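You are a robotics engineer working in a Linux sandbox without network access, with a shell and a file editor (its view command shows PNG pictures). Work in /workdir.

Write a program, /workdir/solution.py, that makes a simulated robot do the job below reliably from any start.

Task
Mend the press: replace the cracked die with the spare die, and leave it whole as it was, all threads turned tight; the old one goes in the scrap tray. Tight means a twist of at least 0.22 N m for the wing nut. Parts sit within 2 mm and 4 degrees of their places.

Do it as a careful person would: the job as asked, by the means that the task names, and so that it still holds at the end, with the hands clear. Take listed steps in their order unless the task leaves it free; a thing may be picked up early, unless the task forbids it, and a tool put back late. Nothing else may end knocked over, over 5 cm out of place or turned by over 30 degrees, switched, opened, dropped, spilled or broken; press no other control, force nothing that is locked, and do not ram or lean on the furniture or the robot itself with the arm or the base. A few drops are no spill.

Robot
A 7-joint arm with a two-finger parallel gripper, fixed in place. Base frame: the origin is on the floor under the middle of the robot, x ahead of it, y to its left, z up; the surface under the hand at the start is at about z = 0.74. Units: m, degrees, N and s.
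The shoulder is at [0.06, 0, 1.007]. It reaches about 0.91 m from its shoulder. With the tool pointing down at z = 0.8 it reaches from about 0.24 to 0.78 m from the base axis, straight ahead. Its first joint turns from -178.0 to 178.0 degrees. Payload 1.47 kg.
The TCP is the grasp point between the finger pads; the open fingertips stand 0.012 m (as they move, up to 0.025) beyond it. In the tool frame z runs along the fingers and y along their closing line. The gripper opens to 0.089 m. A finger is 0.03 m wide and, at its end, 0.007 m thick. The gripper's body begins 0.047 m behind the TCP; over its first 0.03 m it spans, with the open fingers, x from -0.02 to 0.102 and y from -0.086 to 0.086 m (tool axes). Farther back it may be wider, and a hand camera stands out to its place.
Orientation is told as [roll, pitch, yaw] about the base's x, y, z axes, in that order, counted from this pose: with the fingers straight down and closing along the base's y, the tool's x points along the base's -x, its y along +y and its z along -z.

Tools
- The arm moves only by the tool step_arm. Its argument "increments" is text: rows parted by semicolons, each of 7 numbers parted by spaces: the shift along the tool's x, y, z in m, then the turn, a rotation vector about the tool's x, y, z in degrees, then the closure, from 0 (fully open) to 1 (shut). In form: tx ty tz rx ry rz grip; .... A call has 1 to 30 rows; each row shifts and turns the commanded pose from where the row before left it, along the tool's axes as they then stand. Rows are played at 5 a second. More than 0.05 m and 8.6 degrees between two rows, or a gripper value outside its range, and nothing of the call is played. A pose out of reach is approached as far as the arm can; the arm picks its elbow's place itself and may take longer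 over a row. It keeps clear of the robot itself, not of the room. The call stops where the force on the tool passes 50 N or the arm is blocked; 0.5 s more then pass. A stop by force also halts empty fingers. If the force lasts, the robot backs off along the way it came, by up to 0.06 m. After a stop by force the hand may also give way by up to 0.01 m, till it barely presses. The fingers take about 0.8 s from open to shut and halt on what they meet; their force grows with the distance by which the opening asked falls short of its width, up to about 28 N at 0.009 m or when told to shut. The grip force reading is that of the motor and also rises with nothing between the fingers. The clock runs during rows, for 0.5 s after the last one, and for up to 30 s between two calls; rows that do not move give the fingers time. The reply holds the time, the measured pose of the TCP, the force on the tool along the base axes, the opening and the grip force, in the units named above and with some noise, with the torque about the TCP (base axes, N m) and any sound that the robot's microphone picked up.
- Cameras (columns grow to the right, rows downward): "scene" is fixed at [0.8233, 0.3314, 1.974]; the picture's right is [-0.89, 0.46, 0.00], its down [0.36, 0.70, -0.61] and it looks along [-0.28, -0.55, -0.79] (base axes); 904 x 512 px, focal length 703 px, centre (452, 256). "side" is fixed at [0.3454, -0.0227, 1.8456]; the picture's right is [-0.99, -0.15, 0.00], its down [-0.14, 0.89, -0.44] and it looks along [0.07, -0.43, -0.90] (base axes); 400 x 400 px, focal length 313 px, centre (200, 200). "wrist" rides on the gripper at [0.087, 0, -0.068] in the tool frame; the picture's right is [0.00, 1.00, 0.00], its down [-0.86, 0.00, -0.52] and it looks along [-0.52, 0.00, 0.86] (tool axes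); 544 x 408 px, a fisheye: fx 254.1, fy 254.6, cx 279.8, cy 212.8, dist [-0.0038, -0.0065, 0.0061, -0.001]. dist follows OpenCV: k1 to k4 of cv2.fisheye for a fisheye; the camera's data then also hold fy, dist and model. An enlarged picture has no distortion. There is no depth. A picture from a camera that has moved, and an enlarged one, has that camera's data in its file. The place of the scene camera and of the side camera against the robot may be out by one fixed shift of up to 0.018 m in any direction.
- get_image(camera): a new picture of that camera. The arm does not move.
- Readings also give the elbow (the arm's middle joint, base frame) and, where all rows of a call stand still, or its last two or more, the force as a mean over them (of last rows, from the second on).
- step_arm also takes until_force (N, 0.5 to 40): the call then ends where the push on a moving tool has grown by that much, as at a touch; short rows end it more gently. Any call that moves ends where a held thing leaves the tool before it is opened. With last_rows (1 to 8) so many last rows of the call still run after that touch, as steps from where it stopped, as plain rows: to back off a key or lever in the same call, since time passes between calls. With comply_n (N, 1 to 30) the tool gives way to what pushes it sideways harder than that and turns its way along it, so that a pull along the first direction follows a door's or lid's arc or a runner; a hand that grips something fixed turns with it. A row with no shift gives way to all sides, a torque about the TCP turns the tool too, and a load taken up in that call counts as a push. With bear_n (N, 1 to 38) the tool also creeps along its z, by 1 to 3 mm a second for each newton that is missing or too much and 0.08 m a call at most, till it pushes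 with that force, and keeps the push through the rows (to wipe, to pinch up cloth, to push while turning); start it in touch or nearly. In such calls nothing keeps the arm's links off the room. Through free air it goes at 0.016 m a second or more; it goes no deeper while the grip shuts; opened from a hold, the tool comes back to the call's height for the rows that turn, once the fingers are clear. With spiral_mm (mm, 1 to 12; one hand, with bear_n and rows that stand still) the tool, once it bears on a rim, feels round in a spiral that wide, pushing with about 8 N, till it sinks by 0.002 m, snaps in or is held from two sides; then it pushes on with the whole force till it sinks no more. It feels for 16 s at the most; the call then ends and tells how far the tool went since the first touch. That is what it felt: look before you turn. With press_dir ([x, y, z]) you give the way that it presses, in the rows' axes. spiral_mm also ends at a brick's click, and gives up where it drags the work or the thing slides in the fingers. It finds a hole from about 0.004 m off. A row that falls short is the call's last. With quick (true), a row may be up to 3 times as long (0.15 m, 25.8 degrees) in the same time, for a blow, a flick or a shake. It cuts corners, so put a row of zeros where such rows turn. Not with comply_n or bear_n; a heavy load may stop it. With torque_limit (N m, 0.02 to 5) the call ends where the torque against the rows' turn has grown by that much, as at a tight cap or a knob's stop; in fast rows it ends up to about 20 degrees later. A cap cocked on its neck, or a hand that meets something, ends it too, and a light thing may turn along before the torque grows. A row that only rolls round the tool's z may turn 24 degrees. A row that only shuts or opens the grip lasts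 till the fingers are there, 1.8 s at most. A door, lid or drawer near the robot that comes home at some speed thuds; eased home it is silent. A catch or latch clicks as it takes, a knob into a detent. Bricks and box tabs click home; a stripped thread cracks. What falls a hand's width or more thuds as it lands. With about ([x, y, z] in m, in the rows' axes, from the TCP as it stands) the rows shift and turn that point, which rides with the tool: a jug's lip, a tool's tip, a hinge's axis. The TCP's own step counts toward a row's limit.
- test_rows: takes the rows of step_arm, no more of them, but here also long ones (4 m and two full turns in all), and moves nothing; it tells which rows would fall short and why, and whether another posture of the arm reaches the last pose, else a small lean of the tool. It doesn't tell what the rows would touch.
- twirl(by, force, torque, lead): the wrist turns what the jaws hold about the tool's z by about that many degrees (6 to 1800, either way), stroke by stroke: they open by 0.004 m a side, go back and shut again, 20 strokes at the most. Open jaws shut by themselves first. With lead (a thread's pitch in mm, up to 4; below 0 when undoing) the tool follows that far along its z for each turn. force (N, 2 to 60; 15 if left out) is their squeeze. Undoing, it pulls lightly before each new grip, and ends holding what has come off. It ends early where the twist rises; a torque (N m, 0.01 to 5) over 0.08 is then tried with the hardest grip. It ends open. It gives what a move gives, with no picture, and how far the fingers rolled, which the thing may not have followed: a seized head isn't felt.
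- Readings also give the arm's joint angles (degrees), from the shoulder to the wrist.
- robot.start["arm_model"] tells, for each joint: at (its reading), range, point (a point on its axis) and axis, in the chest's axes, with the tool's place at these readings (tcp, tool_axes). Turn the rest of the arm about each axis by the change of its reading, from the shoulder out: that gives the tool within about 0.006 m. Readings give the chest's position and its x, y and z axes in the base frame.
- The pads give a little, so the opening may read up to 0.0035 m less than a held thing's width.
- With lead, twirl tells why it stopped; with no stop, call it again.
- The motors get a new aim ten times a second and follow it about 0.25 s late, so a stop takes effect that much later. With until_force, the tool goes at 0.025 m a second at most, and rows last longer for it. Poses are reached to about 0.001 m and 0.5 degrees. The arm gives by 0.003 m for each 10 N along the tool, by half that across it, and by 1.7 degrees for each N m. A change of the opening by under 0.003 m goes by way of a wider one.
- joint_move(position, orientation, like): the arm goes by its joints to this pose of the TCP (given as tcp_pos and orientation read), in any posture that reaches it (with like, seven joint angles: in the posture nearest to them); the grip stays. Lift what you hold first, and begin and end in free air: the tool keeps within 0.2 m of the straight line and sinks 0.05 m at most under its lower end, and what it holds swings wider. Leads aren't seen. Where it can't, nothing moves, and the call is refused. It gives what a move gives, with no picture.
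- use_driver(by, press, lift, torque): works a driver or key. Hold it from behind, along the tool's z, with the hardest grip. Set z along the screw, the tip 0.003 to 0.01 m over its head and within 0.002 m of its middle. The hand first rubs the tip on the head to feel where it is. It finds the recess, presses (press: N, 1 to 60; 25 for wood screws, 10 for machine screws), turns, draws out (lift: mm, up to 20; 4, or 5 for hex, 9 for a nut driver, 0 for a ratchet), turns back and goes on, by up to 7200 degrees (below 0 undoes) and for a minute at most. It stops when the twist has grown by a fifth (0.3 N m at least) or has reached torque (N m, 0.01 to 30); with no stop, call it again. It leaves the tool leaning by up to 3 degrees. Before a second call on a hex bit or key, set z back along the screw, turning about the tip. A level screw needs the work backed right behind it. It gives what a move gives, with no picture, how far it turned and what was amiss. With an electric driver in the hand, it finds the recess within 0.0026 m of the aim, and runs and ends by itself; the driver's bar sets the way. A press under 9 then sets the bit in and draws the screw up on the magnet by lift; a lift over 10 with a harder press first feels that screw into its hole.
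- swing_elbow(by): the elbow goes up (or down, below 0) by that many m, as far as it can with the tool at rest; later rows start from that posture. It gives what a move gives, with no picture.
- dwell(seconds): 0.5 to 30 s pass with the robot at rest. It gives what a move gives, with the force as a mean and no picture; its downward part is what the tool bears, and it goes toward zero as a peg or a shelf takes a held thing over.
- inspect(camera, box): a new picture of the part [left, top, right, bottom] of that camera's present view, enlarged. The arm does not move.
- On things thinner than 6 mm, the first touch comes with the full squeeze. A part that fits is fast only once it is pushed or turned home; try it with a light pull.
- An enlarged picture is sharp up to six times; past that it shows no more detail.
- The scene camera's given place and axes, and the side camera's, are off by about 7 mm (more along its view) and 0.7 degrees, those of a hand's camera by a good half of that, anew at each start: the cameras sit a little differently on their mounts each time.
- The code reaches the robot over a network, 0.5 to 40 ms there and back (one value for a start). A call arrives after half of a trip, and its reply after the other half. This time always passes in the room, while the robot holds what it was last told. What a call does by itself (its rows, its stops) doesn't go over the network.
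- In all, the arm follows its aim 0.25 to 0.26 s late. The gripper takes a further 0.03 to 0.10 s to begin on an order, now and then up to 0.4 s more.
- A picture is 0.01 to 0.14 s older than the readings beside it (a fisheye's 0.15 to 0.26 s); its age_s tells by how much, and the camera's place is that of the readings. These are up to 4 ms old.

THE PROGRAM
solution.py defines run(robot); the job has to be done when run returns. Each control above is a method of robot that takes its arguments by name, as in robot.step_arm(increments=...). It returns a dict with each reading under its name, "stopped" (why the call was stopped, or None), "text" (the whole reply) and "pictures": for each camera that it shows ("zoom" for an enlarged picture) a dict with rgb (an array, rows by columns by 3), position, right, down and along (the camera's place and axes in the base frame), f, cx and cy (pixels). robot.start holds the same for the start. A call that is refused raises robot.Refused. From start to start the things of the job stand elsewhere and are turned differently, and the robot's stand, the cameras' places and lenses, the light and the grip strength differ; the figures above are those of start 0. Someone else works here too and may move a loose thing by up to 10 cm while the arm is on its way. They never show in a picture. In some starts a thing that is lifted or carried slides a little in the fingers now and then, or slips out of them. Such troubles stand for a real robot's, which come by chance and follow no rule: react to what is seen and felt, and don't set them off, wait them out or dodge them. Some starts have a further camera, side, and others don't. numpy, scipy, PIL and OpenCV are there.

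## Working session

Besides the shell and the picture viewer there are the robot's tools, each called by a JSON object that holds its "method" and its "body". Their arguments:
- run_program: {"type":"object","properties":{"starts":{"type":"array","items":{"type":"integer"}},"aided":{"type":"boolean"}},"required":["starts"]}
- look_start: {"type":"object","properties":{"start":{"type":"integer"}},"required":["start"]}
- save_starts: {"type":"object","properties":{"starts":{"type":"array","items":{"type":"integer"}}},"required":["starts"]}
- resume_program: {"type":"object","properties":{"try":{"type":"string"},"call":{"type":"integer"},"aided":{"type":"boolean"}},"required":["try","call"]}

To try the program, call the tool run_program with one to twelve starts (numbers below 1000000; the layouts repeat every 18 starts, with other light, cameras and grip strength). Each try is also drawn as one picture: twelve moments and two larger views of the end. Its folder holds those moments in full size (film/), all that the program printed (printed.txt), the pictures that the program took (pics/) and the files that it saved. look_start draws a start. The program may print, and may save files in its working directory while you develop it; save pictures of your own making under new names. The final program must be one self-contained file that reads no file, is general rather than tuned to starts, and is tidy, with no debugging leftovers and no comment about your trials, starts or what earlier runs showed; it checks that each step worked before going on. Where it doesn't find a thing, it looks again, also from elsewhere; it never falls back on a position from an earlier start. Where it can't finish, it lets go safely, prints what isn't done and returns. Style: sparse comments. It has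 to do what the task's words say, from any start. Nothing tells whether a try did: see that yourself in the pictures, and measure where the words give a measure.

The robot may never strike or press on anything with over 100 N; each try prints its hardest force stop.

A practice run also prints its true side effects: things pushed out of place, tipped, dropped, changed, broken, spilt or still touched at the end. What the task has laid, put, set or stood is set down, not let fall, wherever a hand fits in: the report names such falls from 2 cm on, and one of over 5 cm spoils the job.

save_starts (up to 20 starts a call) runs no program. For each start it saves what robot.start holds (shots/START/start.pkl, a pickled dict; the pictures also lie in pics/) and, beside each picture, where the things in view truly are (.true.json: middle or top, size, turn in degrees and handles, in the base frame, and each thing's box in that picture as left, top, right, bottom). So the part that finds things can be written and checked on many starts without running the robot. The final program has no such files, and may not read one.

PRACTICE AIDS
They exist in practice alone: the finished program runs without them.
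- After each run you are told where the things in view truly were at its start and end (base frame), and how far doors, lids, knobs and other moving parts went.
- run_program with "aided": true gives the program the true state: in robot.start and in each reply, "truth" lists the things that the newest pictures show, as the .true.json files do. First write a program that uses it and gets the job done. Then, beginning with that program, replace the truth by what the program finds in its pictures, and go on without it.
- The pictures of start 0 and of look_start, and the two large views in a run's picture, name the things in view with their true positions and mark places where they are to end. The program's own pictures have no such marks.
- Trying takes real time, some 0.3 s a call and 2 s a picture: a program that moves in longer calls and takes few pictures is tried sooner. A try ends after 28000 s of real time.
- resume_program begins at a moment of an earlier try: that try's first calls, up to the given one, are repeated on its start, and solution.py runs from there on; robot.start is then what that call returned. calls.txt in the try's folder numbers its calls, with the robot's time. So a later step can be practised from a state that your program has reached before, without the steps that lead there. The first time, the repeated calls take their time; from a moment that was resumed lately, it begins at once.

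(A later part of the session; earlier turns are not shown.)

```bash
cd /workdir/dev; cat src/e_cell.py
```

```text
# ------------------------------------------------------------ the work place

TABLE_HEIGHT, TRAY_FLOOR = 0.74, 0.004
SEEN = 0.5

# How far a fit may stray: shifts in mm, then turns in degrees.
STANDING = (6, 6, 0.03, 0.03, 0.03, 8)
LOOSE = (8, 8, 8, 10, 10, 10)
LYING = (6, 6, 1, 3, 3, 8)
FIRM = (0.3, 0.3, 0.02, 0.03, 0.03, 0.5)
SLID = (4, 1, 4, 2, 8, 4)


def peaks(values, points, apart, least, count):
    """The points with the highest values, kept apart from each other."""
    found = []
    while len(found) < count and values.max(initial=least) > least:
        found.append(points[values.argmax()])
        values = values * (norm(points - found[-1]) > apart)
    return found


def smooth(values, cells):
    side = round(len(values) ** 0.5)
    return cv2.blur(np.float32(values).reshape(side, side), (cells, cells)).ravel()


class Cell:
    """Knows where things are, and looks for them."""

    def __init__(self, robot):
        self.robot, self.arm, self.table = robot, Arm(robot), TABLE_HEIGHT
        die, nut = die_shape(), nut_shape()
        self.stand = Part("press", stand_shape(), 180, tan=np.inf)
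        self.tray = Part("scrap tray", tray_shape(), 90, tan=np.inf)
        self.cracked, self.spare = (Part(name, die, 60, [(7, None, 46, (9, 3.8))], (0, 0, SHELF_Z), 8)
                                    for name in ("cracked die", "spare die"))
        holds = [(84, None, 51, (18, 8)), (58, None, 48, (12,))]
        self.barrel = Part("barrel", barrel_shape(), 0, holds, (0, 0, BARREL_Z), 8)
        holds = [(70, X, 18, (9, 5)), (6, Y, 30, (6,))]
        self.bridge = Part("bridge", bridge_shape(), 180, holds, (0, 0, BRIDGE_Z), 25, tan=60)
        holds = [(18, Y, 4, (3.5,)), (12.5, X, 38.5, (5, 3.5, 2.7, 2))]
        self.nuts = [Part(name, nut, 180, holds, (x, 0, NUT_Z), 13)
                     for name, x in (("first wing nut", -STUD_X), ("second wing nut", STUD_X))]
        self.mounted = [self.cracked, self.barrel, self.bridge, *self.nuts]
        self.parts = [self.stand, self.tray, self.spare, *self.mounted]
        self.missing = {part: None for part in self.parts[:3]}  # with the place where each was lost
        self.held = self.in_hand = self.wood = None
        self.survey = []

    def known(self, *but):
        hidden = [*but, *self.missing, *(self.mounted if self.stand in self.missing else [])]
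        return [part for part in self.parts if part not in hidden]

    def others(self, *but):
        return [(part.shape, part.pose) for part in self.known(*but)]

    def seat(self, part):
        return self.stand.pose @ part.seat

    def on_table(self, p):
        return level(p) + self.table * Z

    def stands(self, part):
        return angle(part.pose[:3, 2], Z) < 5 and abs(part.pose[2, 3] - part.foot - self.table) < 0.003

    def move_press(self, T):
        for part in (*self.mounted, self.stand):
            part.pose = T @ inv(self.stand.pose) @ part.pose

    def travel(self, goal):
        """Go to a tool pose, over the top of everything unless it is close by."""
        arm = self.arm
        if norm(level(goal[:3, 3] - arm.aim[:3, 3])) > 0.02 or norm(rotvec(goal[:3, :3].T @ arm.aim[:3, :3])) > 12:
            top = max([self.table + 0.2] + [part.skin()[:, 2].max() for part in self.known(self.held)])
            load = np.vstack([hand_shape(0, True).skin, *([self.held.skin(self.in_hand)] if self.held else [])])
            below = max(-(load @ T[2, :3]).min() for T in (arm.aim, goal))
            start, end = (arm.above(T, top + below + 0.03) for T in (arm.aim, goal))
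            if end is None:
                raise Trouble("a place is out of reach")
            if start is not None and start[2, 3] > arm.aim[2, 3] + MM:
                arm.move(start)
            arm.jump(end)
        arm.move(goal, rest=1)

    def view_from(self, target, distance, roll=0, tilt=0, side=0, slant=14):
        """Bring the camera to a distance from the target, with the last joint at about roll."""
        arm = self.arm
        R = spin((heading(target - arm.shoulder) + 180 - roll) * Z) @ DOWN @ spin(tilt * Y)
        eye = target - distance * R @ spin(-slant * Y) @ Z + side * R[:, 1]
        goal = arm.above(placed(eye, R, arm.mount[:3, 3]), self.table + 0.3)
        if goal is None:
            raise Trouble("a viewpoint is out of reach")
        self.travel(goal)

    def look_at(self, *parts, margin=0.01):
        if self.held:
            self.held.pose = self.arm.tool @ self.in_hand
        points = np.vstack([part.skin()[::3] for part in parts])
        return self.arm.look(np.vstack([points + margin * way for way in (X, -X, Y, -Y)]))

    # The press and the camera's mount

    def green_spots(self, views):
        points = self.on_table(self.arm.shoulder) + 0.03 * Z + grid(0.8, 0.01)
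        green = sum((view.tint_at(points)[:, :2].sum(1) < -0.5) & ~view.covered(points) for view in views)
        return peaks(smooth(green, 13) * (norm(level(points - self.arm.shoulder)) < 0.8), points, 0.12, 0.15, 3)

    def press_guesses(self):
        arm, start = self.arm, self.robot.start["pictures"]
        yield from self.green_spots([arm.wide] + [View(start[name]) for name in start if name != "wrist"])
        first = heading(arm.wide.tool[:3, 3] - arm.shoulder)
        for way in np.clip(first + np.array([0, 45, -45, 90, -90, 135]), -110, 110):
            self.view_from(self.on_table(arm.shoulder) + spin(way * Z) @ X * 0.5, 0.5)
            yield from self.green_spots([arm.look()])

    def find_press(self, stand):
        press = Shape()
        for part in (stand, *self.mounted):
            if part not in self.nuts:
                press.add(part.shape, part.seat)
        for guess in self.press_guesses():
            self.view_from(self.on_table(guess), 0.45)
            view = self.arm.look()
            starts = [pose(self.on_table(guess), spin(yaw * Z)) for yaw in range(0, 180, 5)]
            T, score = search(view, press, starts, grid(0.07, 0.004), 0.004, (10, 10, 10, 0.5, 0.5, 5))
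            if score > 0.35 and self.calibrate(press, upright(stand.like(T)), view):
                return
        raise Trouble("the press was not found")

    def calibrate(self, press, T, first):
        """Fit the press and the mount of the camera together, in views from all round."""
        arm, wide, close = self.arm, [first], []
        for roll, tilt, side in ((-120, 0, 0.04), (0, 25, -0.04), (120, 0, -0.03)):
            self.view_from(T[:3, 3] + 0.12 * Z, 0.29, roll, tilt, side, 26)
            wide.append(arm.look())
            close.append(arm.look(apply(T, press.skin)))
        spread, mount_spread = (20, 20, 20, 0.03, 0.03, 5), (8, 8, 8, 0.6, 0.6, 0.6)
        T, _ = fit(wide, press, T, spread, reaches=(14, 9, 6, 3), mount_spread=mount_spread)
        for view in close:
            view.camera = view.tool @ inv(first.tool) @ first.camera
        T, score = fit(close, press, T, spread, reaches=(6, 4, 2.5, 2), mount_spread=mount_spread)
        if score < 0.55:
            return False
        arm.mount, self.table = inv(close[0].tool) @ close[0].camera, T[2, 3]
        self.move_press(upright(T))
        del self.missing[self.stand]
        if self.bridge in self.mounted:
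            self.feel_height()
        for view in wide:
            view.camera = view.tool @ arm.mount
        ring = self.stand.pose[:3, 3] + grid(0.22, 0.01)
        self.wood = np.median(np.vstack([view.tint_at(ring[~view.covered(ring, self.others())]) for view in wide]), 0)
        for view in wide:
            self.remember(view)
        return True

    def feel_height(self):
        """Touch the top of the bridge, as the camera judges heights less well than the rest."""
        arm, top = self.arm, apply(self.stand.pose, PRESS_TOP * Z)
        goal = pose(top + tip_length(0) * Z, spin((heading(top - arm.shoulder) + 180) * Z) @ DOWN)
        arm.fingers(0)
        self.travel(shifted(goal, 0.012 * Z))
        error = (arm.tool[2, 3] - goal[2, 3]) * Z if arm.feel(shifted(goal, -0.008 * Z), 2) else 0 * Z
        arm.move(shifted(goal, 0.02 * Z))
        arm.mount, self.table = shifted(arm.mount, -error), self.table + error[2]
        self.move_press(shifted(self.stand.pose, error))

    # Free room

    def bare(self, tint):
        off = tint - self.wood
        return np.all((off > [-0.045, -0.18, -0.7]) & (off < [0.045, 0.3, 0.5]), -1)

    def remember(self, view):
        """Keep a wide view with the pixels whose rays are free down to the table or a known thing."""
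        free = self.bare(view.tint) | view.outlines(part.skin() for part in self.known())
        self.survey.append((view, cv2.medianBlur(np.uint8(free), 7) > 0))

    def unseen(self, points):
        """Which points no view has shown to be free air."""
        unseen = np.ones(len(points), bool)
        for view, free in self.survey:
            pixels = view.pixels(points)
            unseen &= ~free[pixels[:, 1], pixels[:, 0]] | (pixels % (view.size - 1) == 0).any(1)
        return unseen

    def free_spots(self, part, count):
        """Places on the table near the press that leave room round the part."""
        points = self.on_table(self.stand.pose[:3, 3]) + grid(0.45, 0.01)
        table = np.any([self.bare(view.tint_at(points)) & ~view.covered(points) for view, _ in self.survey], 0)
        gap = np.ones(len(points))
        for other in self.known(part):
            outline = cv2.convexHull(np.float32(other.skin()[:, :2] / MM))
            away = -np.array([cv2.pointPolygonTest(outline, tuple(p / MM), True) for p in points[:, :2]]) * MM
            table |= away < 0.03
            gap = np.minimum(gap, away - (0.03 if other in (self.stand, self.tray, self.spare) else 0))
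        side = round(len(points) ** 0.5)
        edge = cv2.distanceTransform(np.uint8(smooth(table, 5) > 0.6).reshape(side, side), cv2.DIST_L2, 5).ravel() * 0.01
        size, out = norm(level(part.shape.skin)).max(), norm(level(points - self.arm.shoulder))
        worth = (1 - norm(level(points - self.stand.pose[:3, 3])) - 3 * np.maximum(0.05 + size - gap, 0)
                 - 2 * np.maximum(0.09 + size - edge, 0) - 2 * np.maximum(out - 0.58, 0))
        return peaks(worth * (np.minimum(gap, edge) > size + 0.01) * (out > 0.3) * (out < 0.66), points, 0.04, 0, count)

    # Single things

    def sight(self, part, view=None, spread=STANDING):
        """Measure a thing close to where it should be. Returns whether it is there."""
        view, others = view or self.look_at(part), self.others(part)
        T, score = fit([view], part.shape, part.pose, spread, others)
        if score < 0.62:
            yaws = np.arange(0, part.symmetry or 1, 6) if part in self.nuts else np.arange(-18, 19, 3)
            starts = [placed(part.centre(), spin(yaw * Z) @ part.pose[:3, :3], part.middle) for yaw in yaws]
            T, score = max((T, score), search(view, part.shape, starts, grid(0.012, 0.001), 0.0015, spread, others),
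                           key=lambda pair: pair[1])
        if score > SEEN and part is self.stand:
            self.move_press(upright(T, self.table))
        elif score > SEEN:
            part.pose = part.like(T)
        return score > SEEN

    def confirm(self, part, spread=STANDING):
        """Sight a thing from here, or else from other sides; if it is not there, it counts as missing."""
        if not self.sight(part, spread=spread):
            if not any(self.sight(part, view, spread) for view in self.close_views(part, part.centre(), (-70, 70))):
                self.lose(part)

    def lose(self, part):
        self.missing[self.stand if part in self.mounted else part] = part.centre()
        raise Trouble(f"the {part.name} is not where it should be")

    def sight_held(self, view):
        """Measure how the held part sits in the fingers. The further it seems to have slid, the more proof is asked."""
        part, axes = self.held, view.tool[:3, :3]
        others, start = self.others(part), view.tool @ self.in_hand
        fits = [(*fit([view], part.shape, start, FIRM, others, axes=axes), 0),
                (*fit([view], part.shape, start, SLID, others, (14, 8, 5, 3, 2), axes), 0.06)]
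        if max(score for _, score, _ in fits) < 0.6:
            pads = apply(view.tool, 0.016 * Z)
            starts = [placed(pads, spin(a * axes[:, 1]), pads) @ start for a in range(-32, 33, 4)]
            offsets = grid(0.012, 0.001)[:, [0, 2, 1]] @ axes.T
            fits.append((*search(view, part.shape, starts, offsets, 0.0015, SLID, others, axes), 0.15))
        T, score, _ = max(fits, key=lambda found: found[1] - found[2])
        if score > 0.4:
            part.pose, self.in_hand = T, inv(view.tool) @ T
        return score > 0.4

    def blobs(self, part, view, layers):
        """For the points of some level grids, how much something new and of the part's size stands out there."""
        off, bare = view.tint - self.wood, self.bare(view.tint)
        known = view.outlines(other.skin() for other in self.known(part))
        tan = view.outlines(apply(other.pose, other.tan) for other in self.known(part))
        sharp = cv2.dilate(norm(np.dstack(view.slopes)), np.ones((17, 17))) > 1
        red, yellow = off[..., 0] > 0.3, (off[..., 0] < -0.08) & (off[..., 1] > -0.15)
        glare = (off[..., 1] < -0.1) & (off[..., 2] > 0) & ~yellow & (part is not self.bridge)
        odd = red & ~known if part is self.tray else np.where(known, yellow & ~tan, ~bare & sharp & ~red & ~glare)
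        room = (bare | known | red | glare) & ~odd
        cells = 31 if part is self.tray else min(2 * int(part.radius / 0.005) + 1, 15)
        found = []
        for points in layers:
            u, v = view.pixels(points).T
            ring = (9 * smooth(room[v, u], 3 * cells) - smooth(room[v, u], cells)) / 8
            found.append(smooth(odd[v, u], cells) * ring ** 2)
        return np.concatenate(found)

    def likely_places(self, part, views, around, reach):
        """Where the part may rest, on the table or on another thing; the likeliest first."""
        heights = np.arange(0.012, 0.02 if part is self.tray else 0.24, 0.012)
        layers = [self.on_table(around) + height * Z + grid(0.42, 0.004) for height in heights]
        blobs = np.array([self.blobs(part, view, layers) for view in views])
        some = blobs.max(0) > 0.12
        points, blobs = np.vstack(layers)[some], blobs[:, some]
        gap = np.min([points[:, 2] - self.table] + [shape.distance(apply(inv(T), points)) for shape, T in self.others(part)], 0)
        borne = (gap > 0) & (gap < 0.6 * part.radius + 0.006)
        points, blobs = points[borne], blobs[:, borne]
        seen = ~np.array([view.covered(points, self.others(part)) for view in views])
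        weight = (np.sqrt(np.maximum(blobs, 0)) * seen).sum(0) / (seen.sum(0) + 1)
        return peaks(weight / (1 + 0.5 * (norm(level(points - around)) / reach) ** 3), points, 0.02 + part.radius, 0.12, 3)

    def close_views(self, part, p, rolls=(-120, 0, 120)):
        for roll in rolls:
            self.view_from(p, 0.3, roll, slant=22)
            yield self.arm.look(p + (part.radius + 0.03) * np.vstack([np.eye(3), -np.eye(3)]))

    def may_rest(self, part, T, views):
        """Whether the part could be at this pose: borne by something, in plain view, and not mistaken for its twin."""
        skin, others = part.skin(T), self.others(part)
        gaps = [skin[:, 2].min() - self.table] + [shape.distance(apply(inv(at), skin)).min() for shape, at in others]
        twin = any(other.shape is part.shape and norm(other.centre() - part.centre(T)) < 0.01 for other in self.known(part))
        return (gaps[0] > -0.004 and min(gaps) < 0.005 and not twin
                and np.mean([view.covered(skin, others) for view in views]) < 0.65)

    def recognise(self, part, p, views):
        """The pose that fits best round a place, with its score. Upright on the table is tried first."""
        others, step, reach = self.others(part), part.radius / 8, 0.012 + 0.6 * part.radius
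        views = sorted(views, key=lambda view: view.covered(p + grid(part.radius, step), others).mean())
        low, best = p[2] < self.table + 1.2 * part.radius, (part.pose, 0)
        rounds = [([0], 5, step / 2, STANDING, 8)] * bool(low) + [(range(0, 181, 15), 15, step, LOOSE, 60)] * bool(part.holds)
        for tilts, turn, pitch, spread, tries in rounds:
            starts = [part.resting(self.on_table(p), R) if low else placed(p, R, part.middle) for R in part.attitudes(tilts, turn)]
            found = locate(views, part.shape, starts, grid(reach, pitch), pitch, spread, others, tries)
            best = max([best] + [pair for pair in found if self.may_rest(part, pair[0], views)], key=lambda pair: pair[1])
            if best[1] > 0.6:
                break
        return best

    def guesses(self, part):
        """Places to try for a missing thing: first where it was lost, then all round the press."""
        press, lost, seat = self.stand.pose[:3, 3], self.missing[part], part.centre(self.seat(part))
        targets = [press + spin(way * Z) @ X * 0.25 for way in range(0, 360, 60)]
        if lost is None:
            yield from self.likely_places(part, [view for view, _ in self.survey], press, 0.35)
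        else:
            targets = [lost, press, *sorted(targets, key=lambda target: norm(target - lost))]
            if part.holds and norm(level(lost - seat)) < 0.02:
                yield seat + 0.4 * part.entry * Z
        for target in targets:
            views = []
            for roll in (-120, 0, 120):
                self.view_from(self.on_table(target), 0.42, roll)
                views.append(self.arm.look())
            yield from self.likely_places(part, views, target, 0.15)

    def find(self, part):
        tried = []
        for p in self.guesses(part):
            if all(norm(p - before) > 0.015 for before in tried):
                tried.append(p)
                T, score = self.recognise(part, p, self.close_views(part, p))
                if score > SEEN:
                    part.pose = part.like(T)
                    if self.stands(part):
                        part.pose = upright(part.pose, self.table + part.foot)
                    elif part.skin()[:, 2].min() < self.table + 0.002:
                        part.pose = part.resting(self.on_table(part.centre()), part.pose[:3, :3])
                    del self.missing[part]
                    return self.remember(self.arm.look())
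        raise Trouble(f"the {part.name} was not found")
```

```bash
cd /workdir/dev; cat src/f_job.py
```

```text
# ---------------------------------------------------------------- handling

FINGER_ROOM = 0.018
MOST_LEAN = 72


class Handler(Cell):
    """Picks things up and puts them down."""

    def __init__(self, robot):
        super().__init__(robot)
        self.width, self.bad_spots = 0, []

    def grasps(self, part):
        """Ways to grip the part where it is, as (cost, tool pose, width). The plain grip from above costs nothing."""
        R, found = part.pose[:3, :3], []
        for rank, (height, axis, width, depths) in enumerate(part.holds):
            if axis is None:
                first = R[:, 0] if abs(R[2, 2]) > 0.98 else unit(np.cross(R[:, 2], Z))
                lines = [spin(a * R[:, 2]) @ first for a in np.arange(0, 360, 7.5)]
            else:
                lines = [R @ axis, -R @ axis]
                lines += [unit(level(line)) for line in lines if 0.05 < abs(line[2]) < 0.4]
            for line, tilt in product(lines, range(-70, 71, 10)):
                ahead = unit(np.cross(line, -Z))
                axes = np.array([ahead, line, np.cross(ahead, line)]).T @ spin(tilt * Y)
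                lean, askew = angle(axes[:, 2], -Z), angle(axes[:, 2], -R[:, 2])
                # To stand the part up the hand leans in turn, which it can do less far toward its camera.
                unmet = max(askew - (70 if axes[:, 0] @ R[:, 2] > 0 else 42), 0)
                for (k, depth), side in product(enumerate(depths), (0, -1, 1)) if lean < MOST_LEAN else ():
                    pads = side * (PAD - min(depth, 6)) * MM * X + (tip_length(width * MM) - depth * MM) * Z
                    cost = (lean / 6) ** 2 + (askew / 6) ** 2 + 0.3 * unmet ** 2 + 30 * rank + 15 * k + 30 * abs(side)
                    found.append((cost, placed(apply(part.pose, height * MM * Z), axes, pads), width * MM))
        return sorted(found, key=lambda grasp: grasp[0])

    def hover(self, tool, part, T=None):
        """The tool pose drawn back until the fingertips are clear of the part."""
        return tool @ pose((apply(inv(tool), part.skin(T))[:, 2].min() - 0.05) * Z)

    def risk(self, tool, width, part, T):
        """What speaks against the hand being at this pose with the part at T; infinite if it cannot be there."""
        closed, opened = (hand_shape(round((width + room) / MM), True) for room in (0.004, FINGER_ROOM))
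        skin, hover = apply(tool, np.vstack([closed.skin, opened.skin])), self.hover(tool, part, T)
        if angle(tool[:3, 2], -Z) > MOST_LEAN or skin[:, 2].min() < self.table + 1.2 * MM:
            return np.inf
        back = hover[:3, 3] - tool[:3, 3]
        path = [0 * Z, 0.15 * back, 0.4 * back, back, back + 0.05 * Z, back + 0.12 * Z]
        near = [other for other in self.known(part) if norm(level(other.centre() - tool[:3, 3])) < 0.35]
        points = np.vstack([np.zeros((1, 3)), *[other.skin() for other in near]])
        room = np.minimum(*(hand.distance(apply(inv(tool), points)) for hand in (closed, opened)))
        if room.min() < 0.6 * MM or any(other.shape.distance(apply(inv(other.pose), skin)).min() < 0.6 * MM for other in near):
            return np.inf
        if part is not self.held and closed.distance(apply(inv(tool), part.skin(T))).min() < 0:
            return np.inf
        passed = points if part is self.held else np.vstack([points, part.skin(T)])
        q = self.arm.joints(tool)
        if q is None or self.arm.joints(hover) is None or any(opened.distance(apply(inv(tool), passed - d)).min() < 0 for d in path):
            return np.inf
        tight = max(0, 3 - room[points[:, 2] > skin[:, 2].min()].min(initial=1) / 0.005)
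        return (q[6] / 130) ** 2 + 3 * tight ** 2 + 8 * self.unseen(skin[skin[:, 2] < self.table + 0.28]).mean()

    def choose(self, part, grasps, places):
        """The best of the grasps with the best of the places, both sorted by cost, as (tool pose, width, place)."""
        risks, best, choice = {}, np.inf, None

        def risk(tool, width, T):
            key = (*np.round(tool[:3].ravel() * 200), width)
            if key not in risks:
                risks[key] = self.risk(tool, width, part, T)
            return risks[key]

        for cost, tool, width in grasps:
            if cost >= best or len(risks) > 3000:
                break
            cost += 0 if part is self.held else risk(tool, width, part.pose)
            for extra, place in places:
                if cost + extra >= best:
                    break
                total = cost + extra + risk(place @ inv(part.pose) @ tool, width, place)
                if total < best:
                    best, choice = total, (tool, width, place)
        return choice

    def take_hold(self, part):
        arm = self.arm
        arm.fingers(0)
        if arm.opening < 1.5 * MM or not -4 * MM < arm.opening - self.width < 3.5 * MM:
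            arm.fingers(self.width + FINGER_ROOM)
            self.lose(part)
        self.held, self.in_hand, arm.hold = part, inv(arm.tool) @ part.pose, arm.opening

    def grip(self, part, places=None, plain=False):
        """Close the fingers on the part. Returns which of the places this grasp suits, if any."""
        arm = self.arm
        for _ in range(4):
            grasps = [grasp for grasp in self.grasps(part) if grasp[0] < 0.1 or not plain]
            suited = places and self.choose(part, grasps, places)
            choice = suited or self.choose(part, self.grasps(part) if places else grasps, [(0, part.pose)])
            if choice is None:
                self.lose(part)
            tool, self.width, place = choice
            arm.fingers(self.width + FINGER_ROOM)
            self.travel(self.hover(tool, part))
            before = part.pose
            self.confirm(part, STANDING if angle(before[:3, 2], Z) < 0.1 else LYING)
            if norm(part.centre() - part.centre(before)) < 0.004:
                break
        tool = part.pose @ inv(before) @ tool
        self.travel(self.hover(tool, part))
        if arm.feel(tool, 5, 0.005) and norm(arm.tool[:3, 3] - tool[:3, 3]) > 1.5 * MM:
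            self.lose(part)
        arm.settle(tool, 0.7 * MM)
        self.take_hold(part)
        contact = apply(self.in_hand, np.outer([hold[0] for hold in part.holds if hold[2] * MM == self.width], MM * Z))
        self.in_hand[1, 3] -= contact[0, 1]
        return place if suited else None

    def lift(self):
        arm, part = self.arm, self.held
        if arm.feel(shifted(arm.aim, (part.entry + 0.01) * Z), 14, 0.004):
            self.release()
            self.lose(part)
        if part in self.mounted:
            self.mounted.remove(part)

    def carry(self, place, gap):
        """Bring the held part to a height over a place."""
        self.travel(shifted(place, gap * Z) @ inv(self.in_hand))

    def let_go(self):
        if self.held not in self.mounted:
            self.held.pose = self.arm.tool @ self.in_hand
        self.held = self.arm.hold = None
        self.arm.set_fingers(self.width + FINGER_ROOM)

    def release(self):
        arm, part = self.arm, self.held
        self.let_go()
        arm.play([arm.row()] * 2)
        arm.move(self.hover(arm.aim, part), 0.015, rest=1)

    def parking(self, part):
        """Places for the held part, by cost. One that is held askew may be set down leaning, or on its side."""
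        spots = [(40 + i / 2, spot) for i, spot in enumerate(self.free_spots(part, 10))]
        if part is self.cracked and self.tray not in self.missing:
            spots.append((0, apply(self.tray.pose, TRAY_FLOOR * Z)))
        approach, places = self.in_hand[2, :3], []
        hand = apply(inv(self.in_hand), hand_shape(round(self.width / MM) + 4, True).skin)
        for lean in (0, 8, 16, 24, 32, 90, 120) if angle(approach, -Z) > 20 else (0,):
            R = spin(lean * unit(np.cross(approach, -Z)))
            short = max((part.shape.skin @ R[2]).min() - (hand @ R[2]).min() + 1.5 * MM, 0)
            for (cost, spot), yaw in product(spots, range(0, 360, 30)) if short < 0.017 else ():
                cost += 0.1 * lean ** 2 + 3 * short / MM + 20 * sum(norm(spot - bad) < 0.06 for bad in self.bad_spots)
                places.append((cost, part.resting(spot + short * Z, spin(yaw * Z) @ R)))
        return sorted(places, key=lambda pair: pair[0])

    def in_tray(self, p):
        return np.abs(apply(inv(self.tray.pose), p)).max() < 0.055

    def set_down(self):
        """Stand the held part on the table, or the cracked die in the tray."""
        arm, part = self.arm, self.held
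        part.pose = arm.tool @ self.in_hand
        choice = self.choose(part, [(0, arm.tool, self.width)], self.parking(part))
        if choice is None:
            raise Trouble(f"there is no room for the {part.name}")
        place, tray = choice[2], self.tray.pose
        self.carry(place, 0.05)
        if self.in_tray(part.centre(place)):
            self.confirm(self.tray)
            place = self.tray.pose @ inv(tray) @ place
            self.carry(place, 0.05)
        self.sight_held(self.look_at(part))
        spot = level(part.centre(place)) + part.skin(place)[:, 2].min() * Z
        if self.risk(place @ inv(self.in_hand), self.width, part, place) == np.inf:
            place = part.resting(spot, part.pose[:3, :3])
        tool = place @ inv(self.in_hand)
        arm.move(shifted(tool, (arm.aim[2, 3] - tool[2, 3]) * Z))
        if not arm.feel(shifted(tool, 0.012 * Z), 3, 0.005):
            arm.feel(shifted(tool, -0.008 * Z), 2.5)
        if arm.tool[2, 3] > tool[2, 3] + 0.015:
            self.bad_spots.append(spot)
            raise Trouble(f"something is in the way of the {part.name}")
        self.release()
        part.pose = upright(part.pose, self.table + TRAY_FLOOR * self.in_tray(spot) + part.foot)
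        self.confirm(part)

    def insert(self, place, short=0.0):
        """Lower the held part onto the press, peck by peck, until it is within short of its seat."""
        arm, part = self.arm, self.held
        on_stand, gap = inv(self.stand.pose) @ place, part.entry
        self.carry(place, gap + 0.02)
        rings = [(r, 360 * k / n) for r, n in ((0, 2), (0.6, 4), (1.2, 6)) for k in range(n)]
        for i, (radius, way) in enumerate(rings):
            if i in (0, 1, 6):
                view = self.look_at(part, self.stand, margin=0)
                self.sight_held(view)
                self.sight(self.stand, view)
            place = shifted(self.stand.pose @ on_stand, radius * MM * spin(way * Z) @ unit(level(arm.tool[:3, 0])))
            tool = place @ inv(self.in_hand)
            if i == 0 and self.risk(shifted(tool, short * Z), self.width, part, place) == np.inf:
                raise Trouble(f"the {part.name} has slid in the fingers")
            if i and norm(level(tool[:3, 3] - arm.aim[:3, 3])) > 0.004:
                gap = part.entry
                arm.move(shifted(arm.aim, 0.02 * Z))
            arm.move(shifted(tool, (arm.aim[2, 3] - tool[2, 3]) * Z), rest=1)
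            ready = shifted(tool, (gap + 0.002) * Z)
            if arm.aim[2, 3] < ready[2, 3] + 0.002 or not arm.feel(ready, 3):
                arm.settle(ready)
                arm.feel(shifted(arm.aim, -(gap + 0.006) * Z), 3)
            gap = arm.tool[2, 3] - tool[2, 3]
            if gap < short + 0.0018:
                return
            arm.move(shifted(arm.aim, 0.002 * Z))
        raise Trouble(f"the {part.name} does not go in")


# ------------------------------------------------------------------ the job

SWING = 90  # how far the last joint goes either way in a stroke
TIGHT = 0.3


class Job(Handler):

    def __init__(self, robot):
        super().__init__(robot)
        self.scrapped = False
        self.loose = self.nuts[::-1]

    # Threads

    def height(self, nut):
        return nut.pose[2, 3] - self.seat(nut)[2, 3]

    def on_stud(self, nut, height):
        return pose(self.seat(nut)[:3, 3] + height * Z, spin(heading(nut.pose[:3, 0]) * Z))

    def wrist_angle(self):
        return self.arm.reply["joint angles"][6]

    def turn(self, degrees, lead=PITCH, pace=22.5, **options):
        """Turn the held nut along its thread; positive tightens. Returns True if the twist stopped it."""
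        arm, nut, count = self.arm, self.held, int(abs(degrees) / pace) + 1
        axis = self.in_hand if pace <= 8 else pose(R=DOWN)  # only a pure roll may go faster
        step = axis @ pose(-lead * degrees / 360 / count * Z, spin(-degrees / count * Z)) @ inv(axis)
        before = heading(arm.tool[:3, 0])
        stopped = arm.play([arm.row(step[:3, 3], rotvec(step[:3, :3]))] * count, **options)
        done = wrap(before - heading(arm.tool[:3, 0]) - degrees / 2) + degrees / 2
        nut.pose = nut.pose @ pose(-lead * done / 360 * Z, spin(-done * Z))
        return stopped

    def swing_back(self, way):
        """Let go of the wings and take them again half a turn further round."""
        arm, nut, known = self.arm, self.held, self.held.pose
        self.let_go()
        nut.pose = known
        arm.play([arm.row(), arm.row(-0.012 * Z), arm.row()] + [arm.row(turn=way * 22.5 * Z)] * 8)
        tool = max((tool for cost, tool, _ in self.grasps(nut) if cost < 0.1), key=lambda tool: tool[:3, 0] @ arm.aim[:3, 0])
        arm.play([arm.row()] + arm.line(tool, 0.007))
        self.take_hold(nut)

    def wind(self, degrees, **options):
        """Turn the held nut down by any angle, with new grips where the wrist runs out."""
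        while degrees > 1:
            if SWING - self.wrist_angle() < min(degrees, 20):
                self.swing_back(-1)
            stroke = min(degrees, max(SWING - self.wrist_angle(), 20))
            if self.turn(stroke, **options):
                return
            degrees -= stroke

    def comes_up(self, undo=0):
        """Pull lightly on the held nut while undoing it by some degrees, and see whether the hand rises."""
        arm = self.arm
        low = arm.tool[2, 3]
        arm.move(shifted(arm.aim, (low + 0.0042 - arm.aim[2, 3]) * Z), rest=2)
        if arm.tool[2, 3] - low < 0.002 and undo > 0:
            self.turn(-undo, pace=12, torque_limit=0.2)
        if arm.tool[2, 3] - low > 0.0022:
            return True
        arm.move(shifted(arm.aim, (arm.tool[2, 3] - 0.0003 - arm.aim[2, 3]) * Z))
        return False

    def unscrew(self, nut):
        nut.pose = self.on_stud(nut, self.height(nut))
        self.grip(nut, plain=True)
        for _ in range(20):
            stroke = max(SWING + self.wrist_angle(), 0)
            if nut in self.mounted and self.height(nut) < THREAD_START - 0.002:
                self.turn(-stroke)
            elif self.comes_up(stroke):
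                return
            self.swing_back(1)
        raise Trouble(f"the {nut.name} does not come off")

    def start_thread(self, nut):
        """Turn the nut forward under a light push, until it holds."""
        arm = self.arm
        nut.pose = arm.tool @ self.in_hand
        for _ in range(3):
            nut.pose = self.on_stud(nut, THREAD_START)
            arm.move(shifted(arm.aim, -0.0015 * Z))
            self.turn(max(SWING - self.wrist_angle(), 60), pace=8, torque_limit=0.2)
            if not self.comes_up():
                return
            self.turn(-SWING - self.wrist_angle(), 0, 8, torque_limit=0.15)
            arm.feel(shifted(arm.aim, -0.009 * Z), 3)
        raise Trouble(f"the {nut.name} does not take the thread")

    def screw_on(self, nut):
        self.start_thread(nut)
        self.mounted.append(nut)
        self.swing_back(-1)
        self.wind(360 * self.height(nut) / PITCH - 30, torque_limit=0.2)
        self.release()
        if self.height(nut) > 0.002:
            self.clear_away(nut)

    def twist(self):
        moments = []
        for _ in range(4):
            self.arm.rest()
            moments.append(self.arm.reply["moment"][2])
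        return np.mean(moments)

    # Steps

    def clear_away(self, part):
        """Take a part from wherever it is and stand it on the table, or the cracked die in the tray."""
        if part is not self.held:
            off = inv(self.seat(part)) @ part.pose
            if part in self.nuts and norm(off[:2, 3]) < 0.003 and -0.003 < off[2, 3] < 0.01 and angle(off[:3, 2], Z) < 10:
                self.unscrew(part)
            else:
                self.grip(part)
            self.lift()
        self.set_down()
        self.scrapped |= part is self.cracked and self.in_tray(part.centre())

    def put_on(self, part):
        if part in self.nuts:
            seats = [(0, self.seat(part) @ pose(R=spin(yaw * Z))) for yaw in range(0, 360, 30)]
        else:
            seats = [(0 if i == 0 or part is self.spare else 10, T) for i, T in enumerate(part.turns(self.seat(part)))]
        place = self.grip(part, seats, plain=part in self.nuts)
        self.lift()
        if place is None:
            return self.set_down()
        if part in self.nuts:
            self.insert(place, THREAD_START)
            return self.screw_on(part)
        self.insert(place)
        self.release()
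        part.pose = upright(part.pose, place[2, 3])
        self.confirm(part)
        if norm(part.pose[:3, 3] - self.seat(part)[:3, 3]) > 0.003:
            self.lose(part)
        part.pose = pose(self.seat(part)[:3, 3], part.pose[:3, :3])
        self.mounted.append(part)

    def tighten(self, nut):
        """Draw a nut up a little. The bridge rocks on the barrel, so the nuts take turns until both are tight."""
        arm, idle = self.arm, self.twist()
        self.grip(nut, plain=True)
        self.loose.reverse()
        for _ in range(7):
            self.wind(4.5, pace=8)
            if arm.reply["moment"][2] - idle > TIGHT and self.twist() - idle > TIGHT:
                self.loose.remove(nut)
                break
        self.release()

    def next_step(self):
        """What is to be done now, as (method, part), or None at the end."""
        if self.held:
            return self.clear_away, self.held
        for part in self.parts:
            if part in self.missing:
                return self.find_press if part is self.stand else self.find, part
        for part in self.parts[2:]:
            if part not in self.mounted and not (self.scrapped if part is self.cracked else self.stands(part)):
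                return self.clear_away, part
        if not self.scrapped:
            return self.clear_away, self.mounted[-1]
        for part in (self.spare, self.barrel, self.bridge, *self.nuts):
            if part not in self.mounted:
                return self.put_on, part
        return (self.tighten, self.loose[0]) if self.loose else None

    def recover(self):
        """Find out what is left in the fingers, and get clear of the work."""
        arm, part = self.arm, self.held
        arm.rest(1)
        if part and arm.opening < 1.5 * MM:
            if part in self.mounted:
                self.mounted.remove(part)
            self.missing[part] = (part.centre(arm.held_at @ self.in_hand) + part.centre(arm.tool @ self.in_hand)) / 2
            self.held = arm.hold = None
        elif part in self.mounted:
            self.release()
        elif part:
            arm.hold = arm.opening
        goal = shifted(arm.tool, 0.05 * (Z if self.held else -arm.tool[:3, 2]))
        if arm.joints(goal) is not None and arm.feel(goal, 14, 0.005) and self.held:
            self.release()
            self.missing[part] = part.centre()

    def work(self):
        patience = Counter()
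        while (step := self.next_step()) and patience[step] < 12:
            patience[step] += 1
            if not self.attempt(*step):
                patience[step] += 1
                any(self.attempt(self.recover) for _ in range(2))

    def attempt(self, step, *parts):
        try:
            step(*parts)
        except (Trouble, self.robot.Refused, ValueError) as trouble:
            print(f"{step.__name__}: {trouble}"[:90])
            return False
        return True

    def withdraw(self):
        arm, part = self.arm, self.held
        if part:
            arm.feel(shifted(arm.aim, (self.table - arm.aim[2, 3]) * Z), 3, 0.005)
            self.release()
        goal = arm.above(arm.aim, self.table + 0.36)
        if goal is not None:
            arm.move(goal)

    def left_undone(self):
        undone = [] if self.scrapped else ["the cracked die is not in the scrap tray"]
        undone += [f"the {part.name} is not on the press"
                   for part in (self.spare, self.barrel, self.bridge, *self.nuts) if part not in self.mounted]
        return undone + [f"the {nut.name} is not tight" for nut in self.loose if nut in self.mounted and self.scrapped]


def run(robot):
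    job = Job(robot)
    job.work()
    job.attempt(job.withdraw)
    undone = job.left_undone()
    print("Not done: " + "; ".join(undone) if undone else "The press is mended.")
```

```bash
cd /workdir/dev; cat build.py hooks.py x_drop.py /tmp/x.py env.py lg.sh dr.sh sub.py layouts.py | cut -c1-220
```

```text
# usage: build.py [final] [only=N] [resume=runs/x/stateK.pkl] [extra=file.py]
import sys,glob,pickle,zlib,base64
o=dict(a.split('=') if '=' in a else (a,1) for a in sys.argv[1:])
s=''.join(open('/workdir/dev/src/'+f).read().strip('\n')+'\n\n\n' for f in ['a_geom.py','b_parts.py','b_hand.py','c_vis.py','d_arm.py','e_cell.py','f_job.py']).rstrip('\n')+'\n'
if 'final' not in o:
    s+=open('/workdir/dev/hooks.py').read()
    if 'only' in o: s+=f"ONLY = {o['only']}\n"
    if 'resume' in o:
        b=open(o['resume'],'rb').read(); print('resume at call',pickle.loads(b)['calls']); s+=f"RESUME = {base64.b85encode(zlib.compress(b))!r}\n"
    if 'extra' in o: s+=open(o['extra']).read()
open(o.get('out','/workdir/solution.py'),'w').write(s); compile(s,'s','exec')


# ===== DEV HOOKS =====
import pickle, time, traceback, base64, zlib, io
np.set_printoptions(precision=2, suppress=True, linewidth=200)
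LOG = open('log.txt', 'w', buffering=1)
class Dev: truth = []; calls = 0; t = 0; job = None; npic = 0; score = []
def log(*a): print(f'[{Dev.calls} {Dev.t:.0f}]', *a, file=LOG)
class Spy:
    def __init__(s, r): s.r, s.start, s.Refused = r, r.start, r.Refused
    def __getattr__(s, name):
        def call(**k):
            Dev.calls += 1
            try: rep = getattr(s.r, name)(**k)
            except s.r.Refused as e: log('REFUSED', name, k, e); raise
            Dev.t = rep.get('t', Dev.t)
            if rep.get('truth') is not None: Dev.truth = rep['truth']
            if 'tcp_pos' in rep and name not in ('get_image', 'inspect'):
                o = {a: b for a, b in k.items() if a not in ('increments', 'like')}
                snd = rep['text'].split('1.0]]')[-1].strip().replace('\n', ' ')
                log('   .', name[:5], k.get('increments', '').count(';') + 1, o or '', rep['tcp_pos'], rep['orientation'], 'F', rep.get('mean force', rep['contact_force']), 'M', rep['moment'], 'op', rep['opening'], 'j', 
                j = Dev.job
                if j and j.held and rep.get('truth'):
                    t = true_of(j.held, np.array(rep['tcp_pos']))
                    if t:
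                        R = Rotation.from_euler('xyz', rep['orientation'], degrees=True).as_matrix() @ DOWN
                        e = R.T @ (np.array(t['centre']) - rep['tcp_pos']) - apply(j.in_hand, j.held.middle)
                        if norm(e) > 0.002: log('      SLID', j.held.name, e * 1000, t['centre'], t['tilt'])
            return rep
        return call
NAMES = {'press': 'press stand', 'barrel': 'brass barrel', 'bridge': 'press bridge', 'first wing nut': 'wing nut', 'second wing nut': 'wing nut'}
def true_of(part, near):
    ts = [t for t in Dev.truth if t['name'] == NAMES.get(part.name, part.name) and 'centre' in t]
    return min(ts, key=lambda t: norm(np.array(t['centre']) - near), default=None)
def versus(part):
    if part.pose is None: return 'none'
    c = part.centre(); t = true_of(part, c); s = f'{c * 1000} yaw {heading(part.pose[:3, 0]):.1f} tilt {angle(part.pose[:3, 2], Z):.1f}'
    if t: s += f" | err {(c - t['centre']) * 1000} yaw {wrap(heading(part.pose[:3, 0]) - t['yaw'], part.symmetry or 360):.1f} truetilt {t['tilt']}"
    return s
def watch(cls, name, after=None, before=None):
    f = getattr(cls, name)
    def g(self, *a, **k):
        if before: before(self, *a, **k)
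        t0 = time.process_time(); n = len(Dev.score); r = f(self, *a, **k)
        if after and after(self, r, *a, **k): log(name, *after(self, r, *a, **k), f'({time.process_time() - t0:.1f}s)', np.array(Dev.score[n:][:8]))
        return r
    g.__name__ = name; setattr(cls, name, g)
_fit = fit
def fit(*a, **k):
    r = _fit(*a, **k); Dev.score.append(r[1]); return r
_look = Arm.look
def look(self, points=None):
    v = _look(self, points); j = Dev.job
    with open('views.pkl', 'ab') as f:
        pickle.dump(dict(call=Dev.calls, lens={k: x for k, x in v.lens.items() if k != 'rgb'}, png=cv2.imencode('.png', v.rgb)[1], tool=v.tool, camera=v.camera, opening=v.opening, truth=Dev.truth, state=state(j, False)),
    return v
Arm.look = look
watch(Cell, 'sight', lambda s, r, p, *a, **k: (p.name, r, versus(p)))
watch(Cell, 'sight_held', lambda s, r, v: (s.held.name, r, versus(s.held), 'inhand', s.in_hand[:3, 3] * 1000, s.in_hand[:3, 2] * 57.3))
watch(Cell, 'find', lambda s, r, p, *a: (p.name, versus(p)))
watch(Cell, 'likely_places', lambda s, r, p, *a: (p.name, len(r), [np.round(T, 3).tolist() for T in r[:4]]))
watch(Cell, 'calibrate', lambda s, r, *a: (r, versus(s.stand), 'mount', (inv(s.arm.nominal_mount) @ s.arm.mount)[:3, 3] * 1000, rotvec((inv(s.arm.nominal_mount) @ s.arm.mount)[:3, :3])))
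watch(Cell, 'feel_height', lambda s, r: (s.table, versus(s.stand)))
watch(Cell, 'green_spots', lambda s, r, *a: (r,))
watch(Handler, 'choose', lambda s, r, p, *a: (p.name, None if r is None else (round(heading(r[0][:3, 0])), 'lean', round(angle(r[0][:3, 2], -Z)), 'w', r[1], 'tcp', (inv(p.pose) @ r[0])[:3, 3] * 1000, r[2][:3, 3] * 1000, 
watch(Handler, 'take_hold', lambda s, r, p: (p.name, s.arm.opening) if s.width > 0.005 else ())
watch(Job, 'twist', lambda s, r: (round(r, 3), s.held and round(s.height(s.held) * 1000, 2)))
watch(Job, 'comes_up', lambda s, r, *a: (r, a, round(s.height(s.held) * 1000, 2)))
watch(Cell, 'recognise', lambda s, r, p, q, v: (p.name, q * 1000, round(r[1], 2), 'tilt', round(angle(r[0][:3, 2], Z))))
watch(Arm, 'settle', lambda s, r, g, *a: ((s.tool[:3, 3] - g[:3, 3]) * 1000, rotvec(s.tool[:3, :3] @ g[:3, :3].T)))
def state(j, full=True):
    d = dict(loose=[j.parts.index(p) for p in j.loose], poses=[p.pose for p in j.parts], missing={j.parts.index(p): x for p, x in j.missing.items()}, extra={k: getattr(j, k) for k in ('scrapped', 'bad_spots') if hasattr(
             arm={k: getattr(j.arm, k) for k in ('aim', 'hold', 'held_at', 'closure', 'mount', 'nominal_mount', 'model')})
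    if full:
        d['survey'] = [({k: x for k, x in v.lens.items() if k != 'rgb'}, cv2.imencode('.jpg', v.rgb, [cv2.IMWRITE_JPEG_QUALITY, 90])[1], v.tool, v.camera, v.opening, cv2.imencode('.png', np.uint8(m))[1]) for v, m in j.su
    return d
def restore(j, d):
    for p, T in zip(j.parts, d['poses']): p.pose = p.pose if T is None else T
    j.missing = {j.parts[i]: x for i, x in d.get('missing', {i: None for i, T in enumerate(d['poses']) if T is None}).items()}
    if 'loose' in d: j.loose = [j.parts[i] for i in d['loose']]
    for k, x in d.get('extra', {}).items(): setattr(j, k, x)
    j.mounted = [j.parts[i] for i in d['mounted']]; j.held = d['held'] and j.parts[d['held']]
    j.in_hand, j.wood, j.table, j.width = d['in_hand'], d['wood'], d['table'], d['width']
    for k, x in d['arm'].items(): setattr(j.arm, k, x)
    j.survey = []
    for lens, jpg, tool, cam, op, m in d.get('survey', []):
        v = View({**lens, 'rgb': cv2.imdecode(jpg, 1)}, tool, op); v.camera = cam; j.survey.append((v, cv2.imdecode(m, 0) > 0))
RESUME = None
ONLY = None
Dev.step = 0
class Abort(BaseException): pass
_next = Job.next_step
def next_step(self):
    s = _next(self)
    pickle.dump({**state(self), 'step': Dev.step, 'calls': Dev.calls}, open(f'state{Dev.step}.pkl', 'wb'))
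    if s: log('=====', Dev.step, s[0].__name__, s[1].name)
    if Dev.step == ONLY or Dev.t > LIMIT: raise Abort('limit')
    Dev.step += 1
    return s
Job.next_step = next_step
def attempt(self, step, *parts):
    try: step(*parts)
    except (Trouble, self.robot.Refused) as e:
        log('TROUBLE', step.__name__, str(e)[:100], '<', ' '.join(f.name for f in traceback.extract_tb(e.__traceback__)[1:] if f.name != 'g'))
        Dev.troubles += 1
        if 'not found' in str(e): raise Abort(str(e))
        return False
    return True
Job.attempt = attempt
Dev.troubles = 0
LIMIT = 2600
def after(job): pass
def run(robot):
    spy = Spy(robot)
    if RESUME:
        d = pickle.loads(zlib.decompress(base64.b85decode(RESUME))); Dev.step = d['step']; Dev.calls = d['calls']
        spy.start = {**robot.start, 'arm_model': d['arm']['model'], 'pictures': {'wrist': {**d['survey'][0][0], 'rgb': np.zeros((408, 544, 3), np.uint8)}}}
    job = Dev.job = Job(spy)
    if RESUME: restore(job, d)
    try:
        job.work(); after(job); job.withdraw()
        print('end', job.left_undone(), Dev.troubles, Dev.calls, Dev.t)
    except (Exception, Abort) as e:
        log(traceback.format_exc()); print('FAILED step', Dev.step, repr(e)[:100], Dev.calls, Dev.t)
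# deliberate drops (dev only). PLAN: layout -> (part index, kinds)
Dev.plan = None
_set_down = Handler.set_down
def set_down(self):
    arm, part = self.arm, self.held
    if not (Dev.plan and part is Dev.target and Dev.armed): return _set_down(self)
    kind, rng = Dev.plan.pop(0), Dev.rng; Dev.armed = False
    for _ in range(200):
        if kind == 't':
            spots = self.free_spots(part, 10); p = spots[rng.integers(min(5, len(spots)))] + (part.radius + rng.uniform(0.05, 0.08)) * Z
            R = spin(rng.uniform(0, 360) * Z) @ spin(rng.uniform(45, 70) * spin(rng.uniform(0, 360) * Z) @ X)
        else:
            d = rng.uniform(0.01, 0.05) if kind == 's' else rng.uniform(0.04, 0.12)
            p = self.on_table(self.seat(part)[:3, 3]) + spin(rng.uniform(0, 360) * Z) @ X * d
            p[2] = max([self.table + 0.2] + [o.skin()[:, 2].max() for o in self.known(part)]) + 0.03 + part.middle[2] + part.foot
            R = spin(rng.uniform(0, 360) * Z)
        T = placed(p, R, part.middle); tool = T @ inv(self.in_hand)
        if self.risk(tool, self.width, part, T) < np.inf: break
    self.travel(tool); log('DROP', kind, part.name, p * 1000, round(angle(R[:, 2], Z)))
    hold, arm.hold = arm.hold, None
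    arm.fingers(self.width + 0.03); arm.rest(1); arm.fingers(0); arm.hold = hold
    raise Trouble('dev drop')
Handler.set_down = set_down
_next2 = _next
def _next(self):
    s = _next2(self)
    if Dev.plan is None and Dev.step == 3:
        n = layout(); i, kinds = PLAN[n]; Dev.target, Dev.plan, Dev.rng, Dev.armed = self.parts[i], list(kinds), np.random.default_rng(n + SEED), True; log('LAYOUT', n)
    if Dev.plan is not None and not self.held and not self.missing:
        t = Dev.target
        if t not in self.mounted and (self.stands(t) or t is self.cracked and self.scrapped):
            if not Dev.plan: raise Abort('plan done')
            Dev.armed = True; self.scrapped = False
            return self.clear_away, t
    return s
def work(self):
    while (step := self.next_step()):
        if not self.attempt(*step): any(self.attempt(self.recover) for _ in range(2))
Job.work = work
LIMIT = 1300

LAYOUTS = {0: [0.519, -0.54], 1: [0.618, -0.457], 2: [0.487, -0.262], 3: [0.467, -0.307], 4: [0.51, -0.311], 5: [0.692, -0.288], 6: [0.493, -0.294], 7: [0.442, 0.239], 8: [0.403, -0.351], 9: [0.432, -0.158], 10: [0.663, 
def layout():
    t = [x for x in Dev.truth if x['name'] == 'spare die'][0]
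    return min(LAYOUTS, key=lambda n: norm(np.array(LAYOUTS[n]) - t['centre'][:2]))
# deliberate drops (dev only). PLAN: layout -> (part index, kinds)
Dev.plan = None
_set_down = Handler.set_down
def set_down(self):
    arm, part = self.arm, self.held
    if not (Dev.plan and part is Dev.target and Dev.armed): return _set_down(self)
    kind, rng = Dev.plan.pop(0), Dev.rng; Dev.armed = False
    for _ in range(200):
        if kind == 't':
            spots = self.free_spots(part, 10); p = spots[rng.integers(min(5, len(spots)))] + (part.radius + rng.uniform(0.05, 0.08)) * Z
            R = spin(rng.uniform(0, 360) * Z) @ spin(rng.uniform(45, 70) * spin(rng.uniform(0, 360) * Z) @ X)
        else:
            d = rng.uniform(0.01, 0.05) if kind == 's' else rng.uniform(0.04, 0.12)
            p = self.on_table(self.seat(part)[:3, 3]) + spin(rng.uniform(0, 360) * Z) @ X * d
            p[2] = max([self.table + 0.2] + [o.skin()[:, 2].max() for o in self.known(part)]) + 0.03 + part.middle[2] + part.foot
            R = spin(rng.uniform(0, 360) * Z)
        T = placed(p, R, part.middle); tool = T @ inv(self.in_hand)
        if self.risk(tool, self.width, part, T) < np.inf: break
    self.travel(tool); log('DROP', kind, part.name, p * 1000, round(angle(R[:, 2], Z)))
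    hold, arm.hold = arm.hold, None
    arm.fingers(self.width + 0.03); arm.rest(1); arm.fingers(0); arm.hold = hold
    raise Trouble('dev drop')
Handler.set_down = set_down
_next2 = _next
def _next(self):
    s = _next2(self)
    if Dev.plan is None and Dev.step == 3:
        n = layout(); i, kinds = PLAN[n]; Dev.target, Dev.plan, Dev.rng, Dev.armed = self.parts[i], list(kinds), np.random.default_rng(n + SEED), True; log('LAYOUT', n)
    if Dev.plan is not None and not self.held and not self.missing:
        t = Dev.target
        if t not in self.mounted and (self.stands(t) or t is self.cracked and self.scrapped):
            if not Dev.plan: raise Abort('plan done')
            Dev.armed = True; self.scrapped = False
            return self.clear_away, t
    return s
def work(self):
    while (step := self.next_step()):
        if not self.attempt(*step): any(self.attempt(self.recover) for _ in range(2))
Job.work = work
LIMIT = 1300
SEED = 0
# parts: 2 spare, 3 cracked, 4 barrel, 5 bridge, 6 first nut, 7 second nut
PLAN = {0:(7,'tttttt'),1:(7,'tttttt'),2:(7,'ststst'),3:(7,'ssssss'),4:(7,'pspsps'),5:(2,'tttttt'),6:(5,'ttttt'),7:(5,'sptsp'),8:(4,'tttt'),9:(4,'spsp'),10:(3,'spst'),11:(7,'tststs')}
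import subprocess,os,time
subprocess.run(['python3','/workdir/dev/build.py','out=/tmp/dev_sol.py']); os.chdir('/tmp')
exec(compile(open('/tmp/dev_sol.py').read(),'/tmp/dev_sol.py','exec')); exec(open('/workdir/dev/tools.py').read())
def log(*a): print(*a)
#!/bin/bash
# lg.sh run [from] [to] : short log; with from/to shows every call
if [ -z "$2" ]; then grep -v '   \. \|likely_places\|green_spots' /workdir/runs/$1/log.txt | cut -c1-220
else awk -v a=$2 -v b=$3 '{n=substr($1,2)+0} n>=a&&n<=b' /workdir/runs/$1/log.txt | sed "s/{'position'[^}]*}//" | cut -c1-240; fi
#!/bin/bash
# dr.sh run : one line per drop
python3 - "$1" <<'PY'
import re,sys
out=[]
for l in open(f'/workdir/runs/{sys.argv[1]}/log.txt'):
    m=re.match(r'\[(\d+) \d+\] (\S+) (.*)',l)
    if not m: continue
    c,k,r=m.groups()
    if k=='DROP': out.append(f'\n  @{c} {r[0]}:')
    elif k=='recognise' and out: out.append('r'+re.search(r'\] ([\d.]+) tilt',r).group(1))
    elif k=='find' and out:
        p=re.search(r'\[(.*?)\]',r).group(1).split(); e=re.search(r'err \[(.*?)\].*truetilt (\S+)',r); t=re.search(r'tilt (\S+)',r).group(1)
        out.append(f"F(z{float(p[2])-740:.0f} t{float(t):.0f}" + (f"/{e.group(2)} e{sum(float(x)**2 for x in e.group(1).split())**.5:.1f})" if e else ')'))
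    elif k=='choose' and out:
        g=re.search(r"'lean', (\d+).*, (\d+)\) \(",r); out.append('none' if not g else f'g{g.group(1)}>{g.group(2)}')
    elif k=='TROUBLE' and out and 'dev drop' not in r: out.append(f'T@{c}['+' '.join(r.split('<')[1].split()[-2:])+']')
print(sys.argv[1],' '.join(out))
PY
def sub(f,a,b,n=1):
    f='/workdir/dev/'+f; s=open(f).read(); assert s.count(a)==n,(f,a,s.count(a)); open(f,'w').write(s.replace(a,b))
def between(f,a,b,new):
    f='/workdir/dev/'+f; s=open(f).read(); i=s.index(a); k=s.index(b,i) if b else len(s); open(f,'w').write(s[:i]+new+s[k:])

LAYOUTS = {0: [0.519, -0.54], 1: [0.618, -0.457], 2: [0.487, -0.262], 3: [0.467, -0.307], 4: [0.51, -0.311], 5: [0.692, -0.288], 6: [0.493, -0.294], 7: [0.442, 0.239], 8: [0.403, -0.351], 9: [0.432, -0.158], 10: [0.663, 
def layout():
    t = [x for x in Dev.truth if x['name'] == 'spare die'][0]
    return min(LAYOUTS, key=lambda n: norm(np.array(LAYOUTS[n]) - t['centre'][:2]))
```

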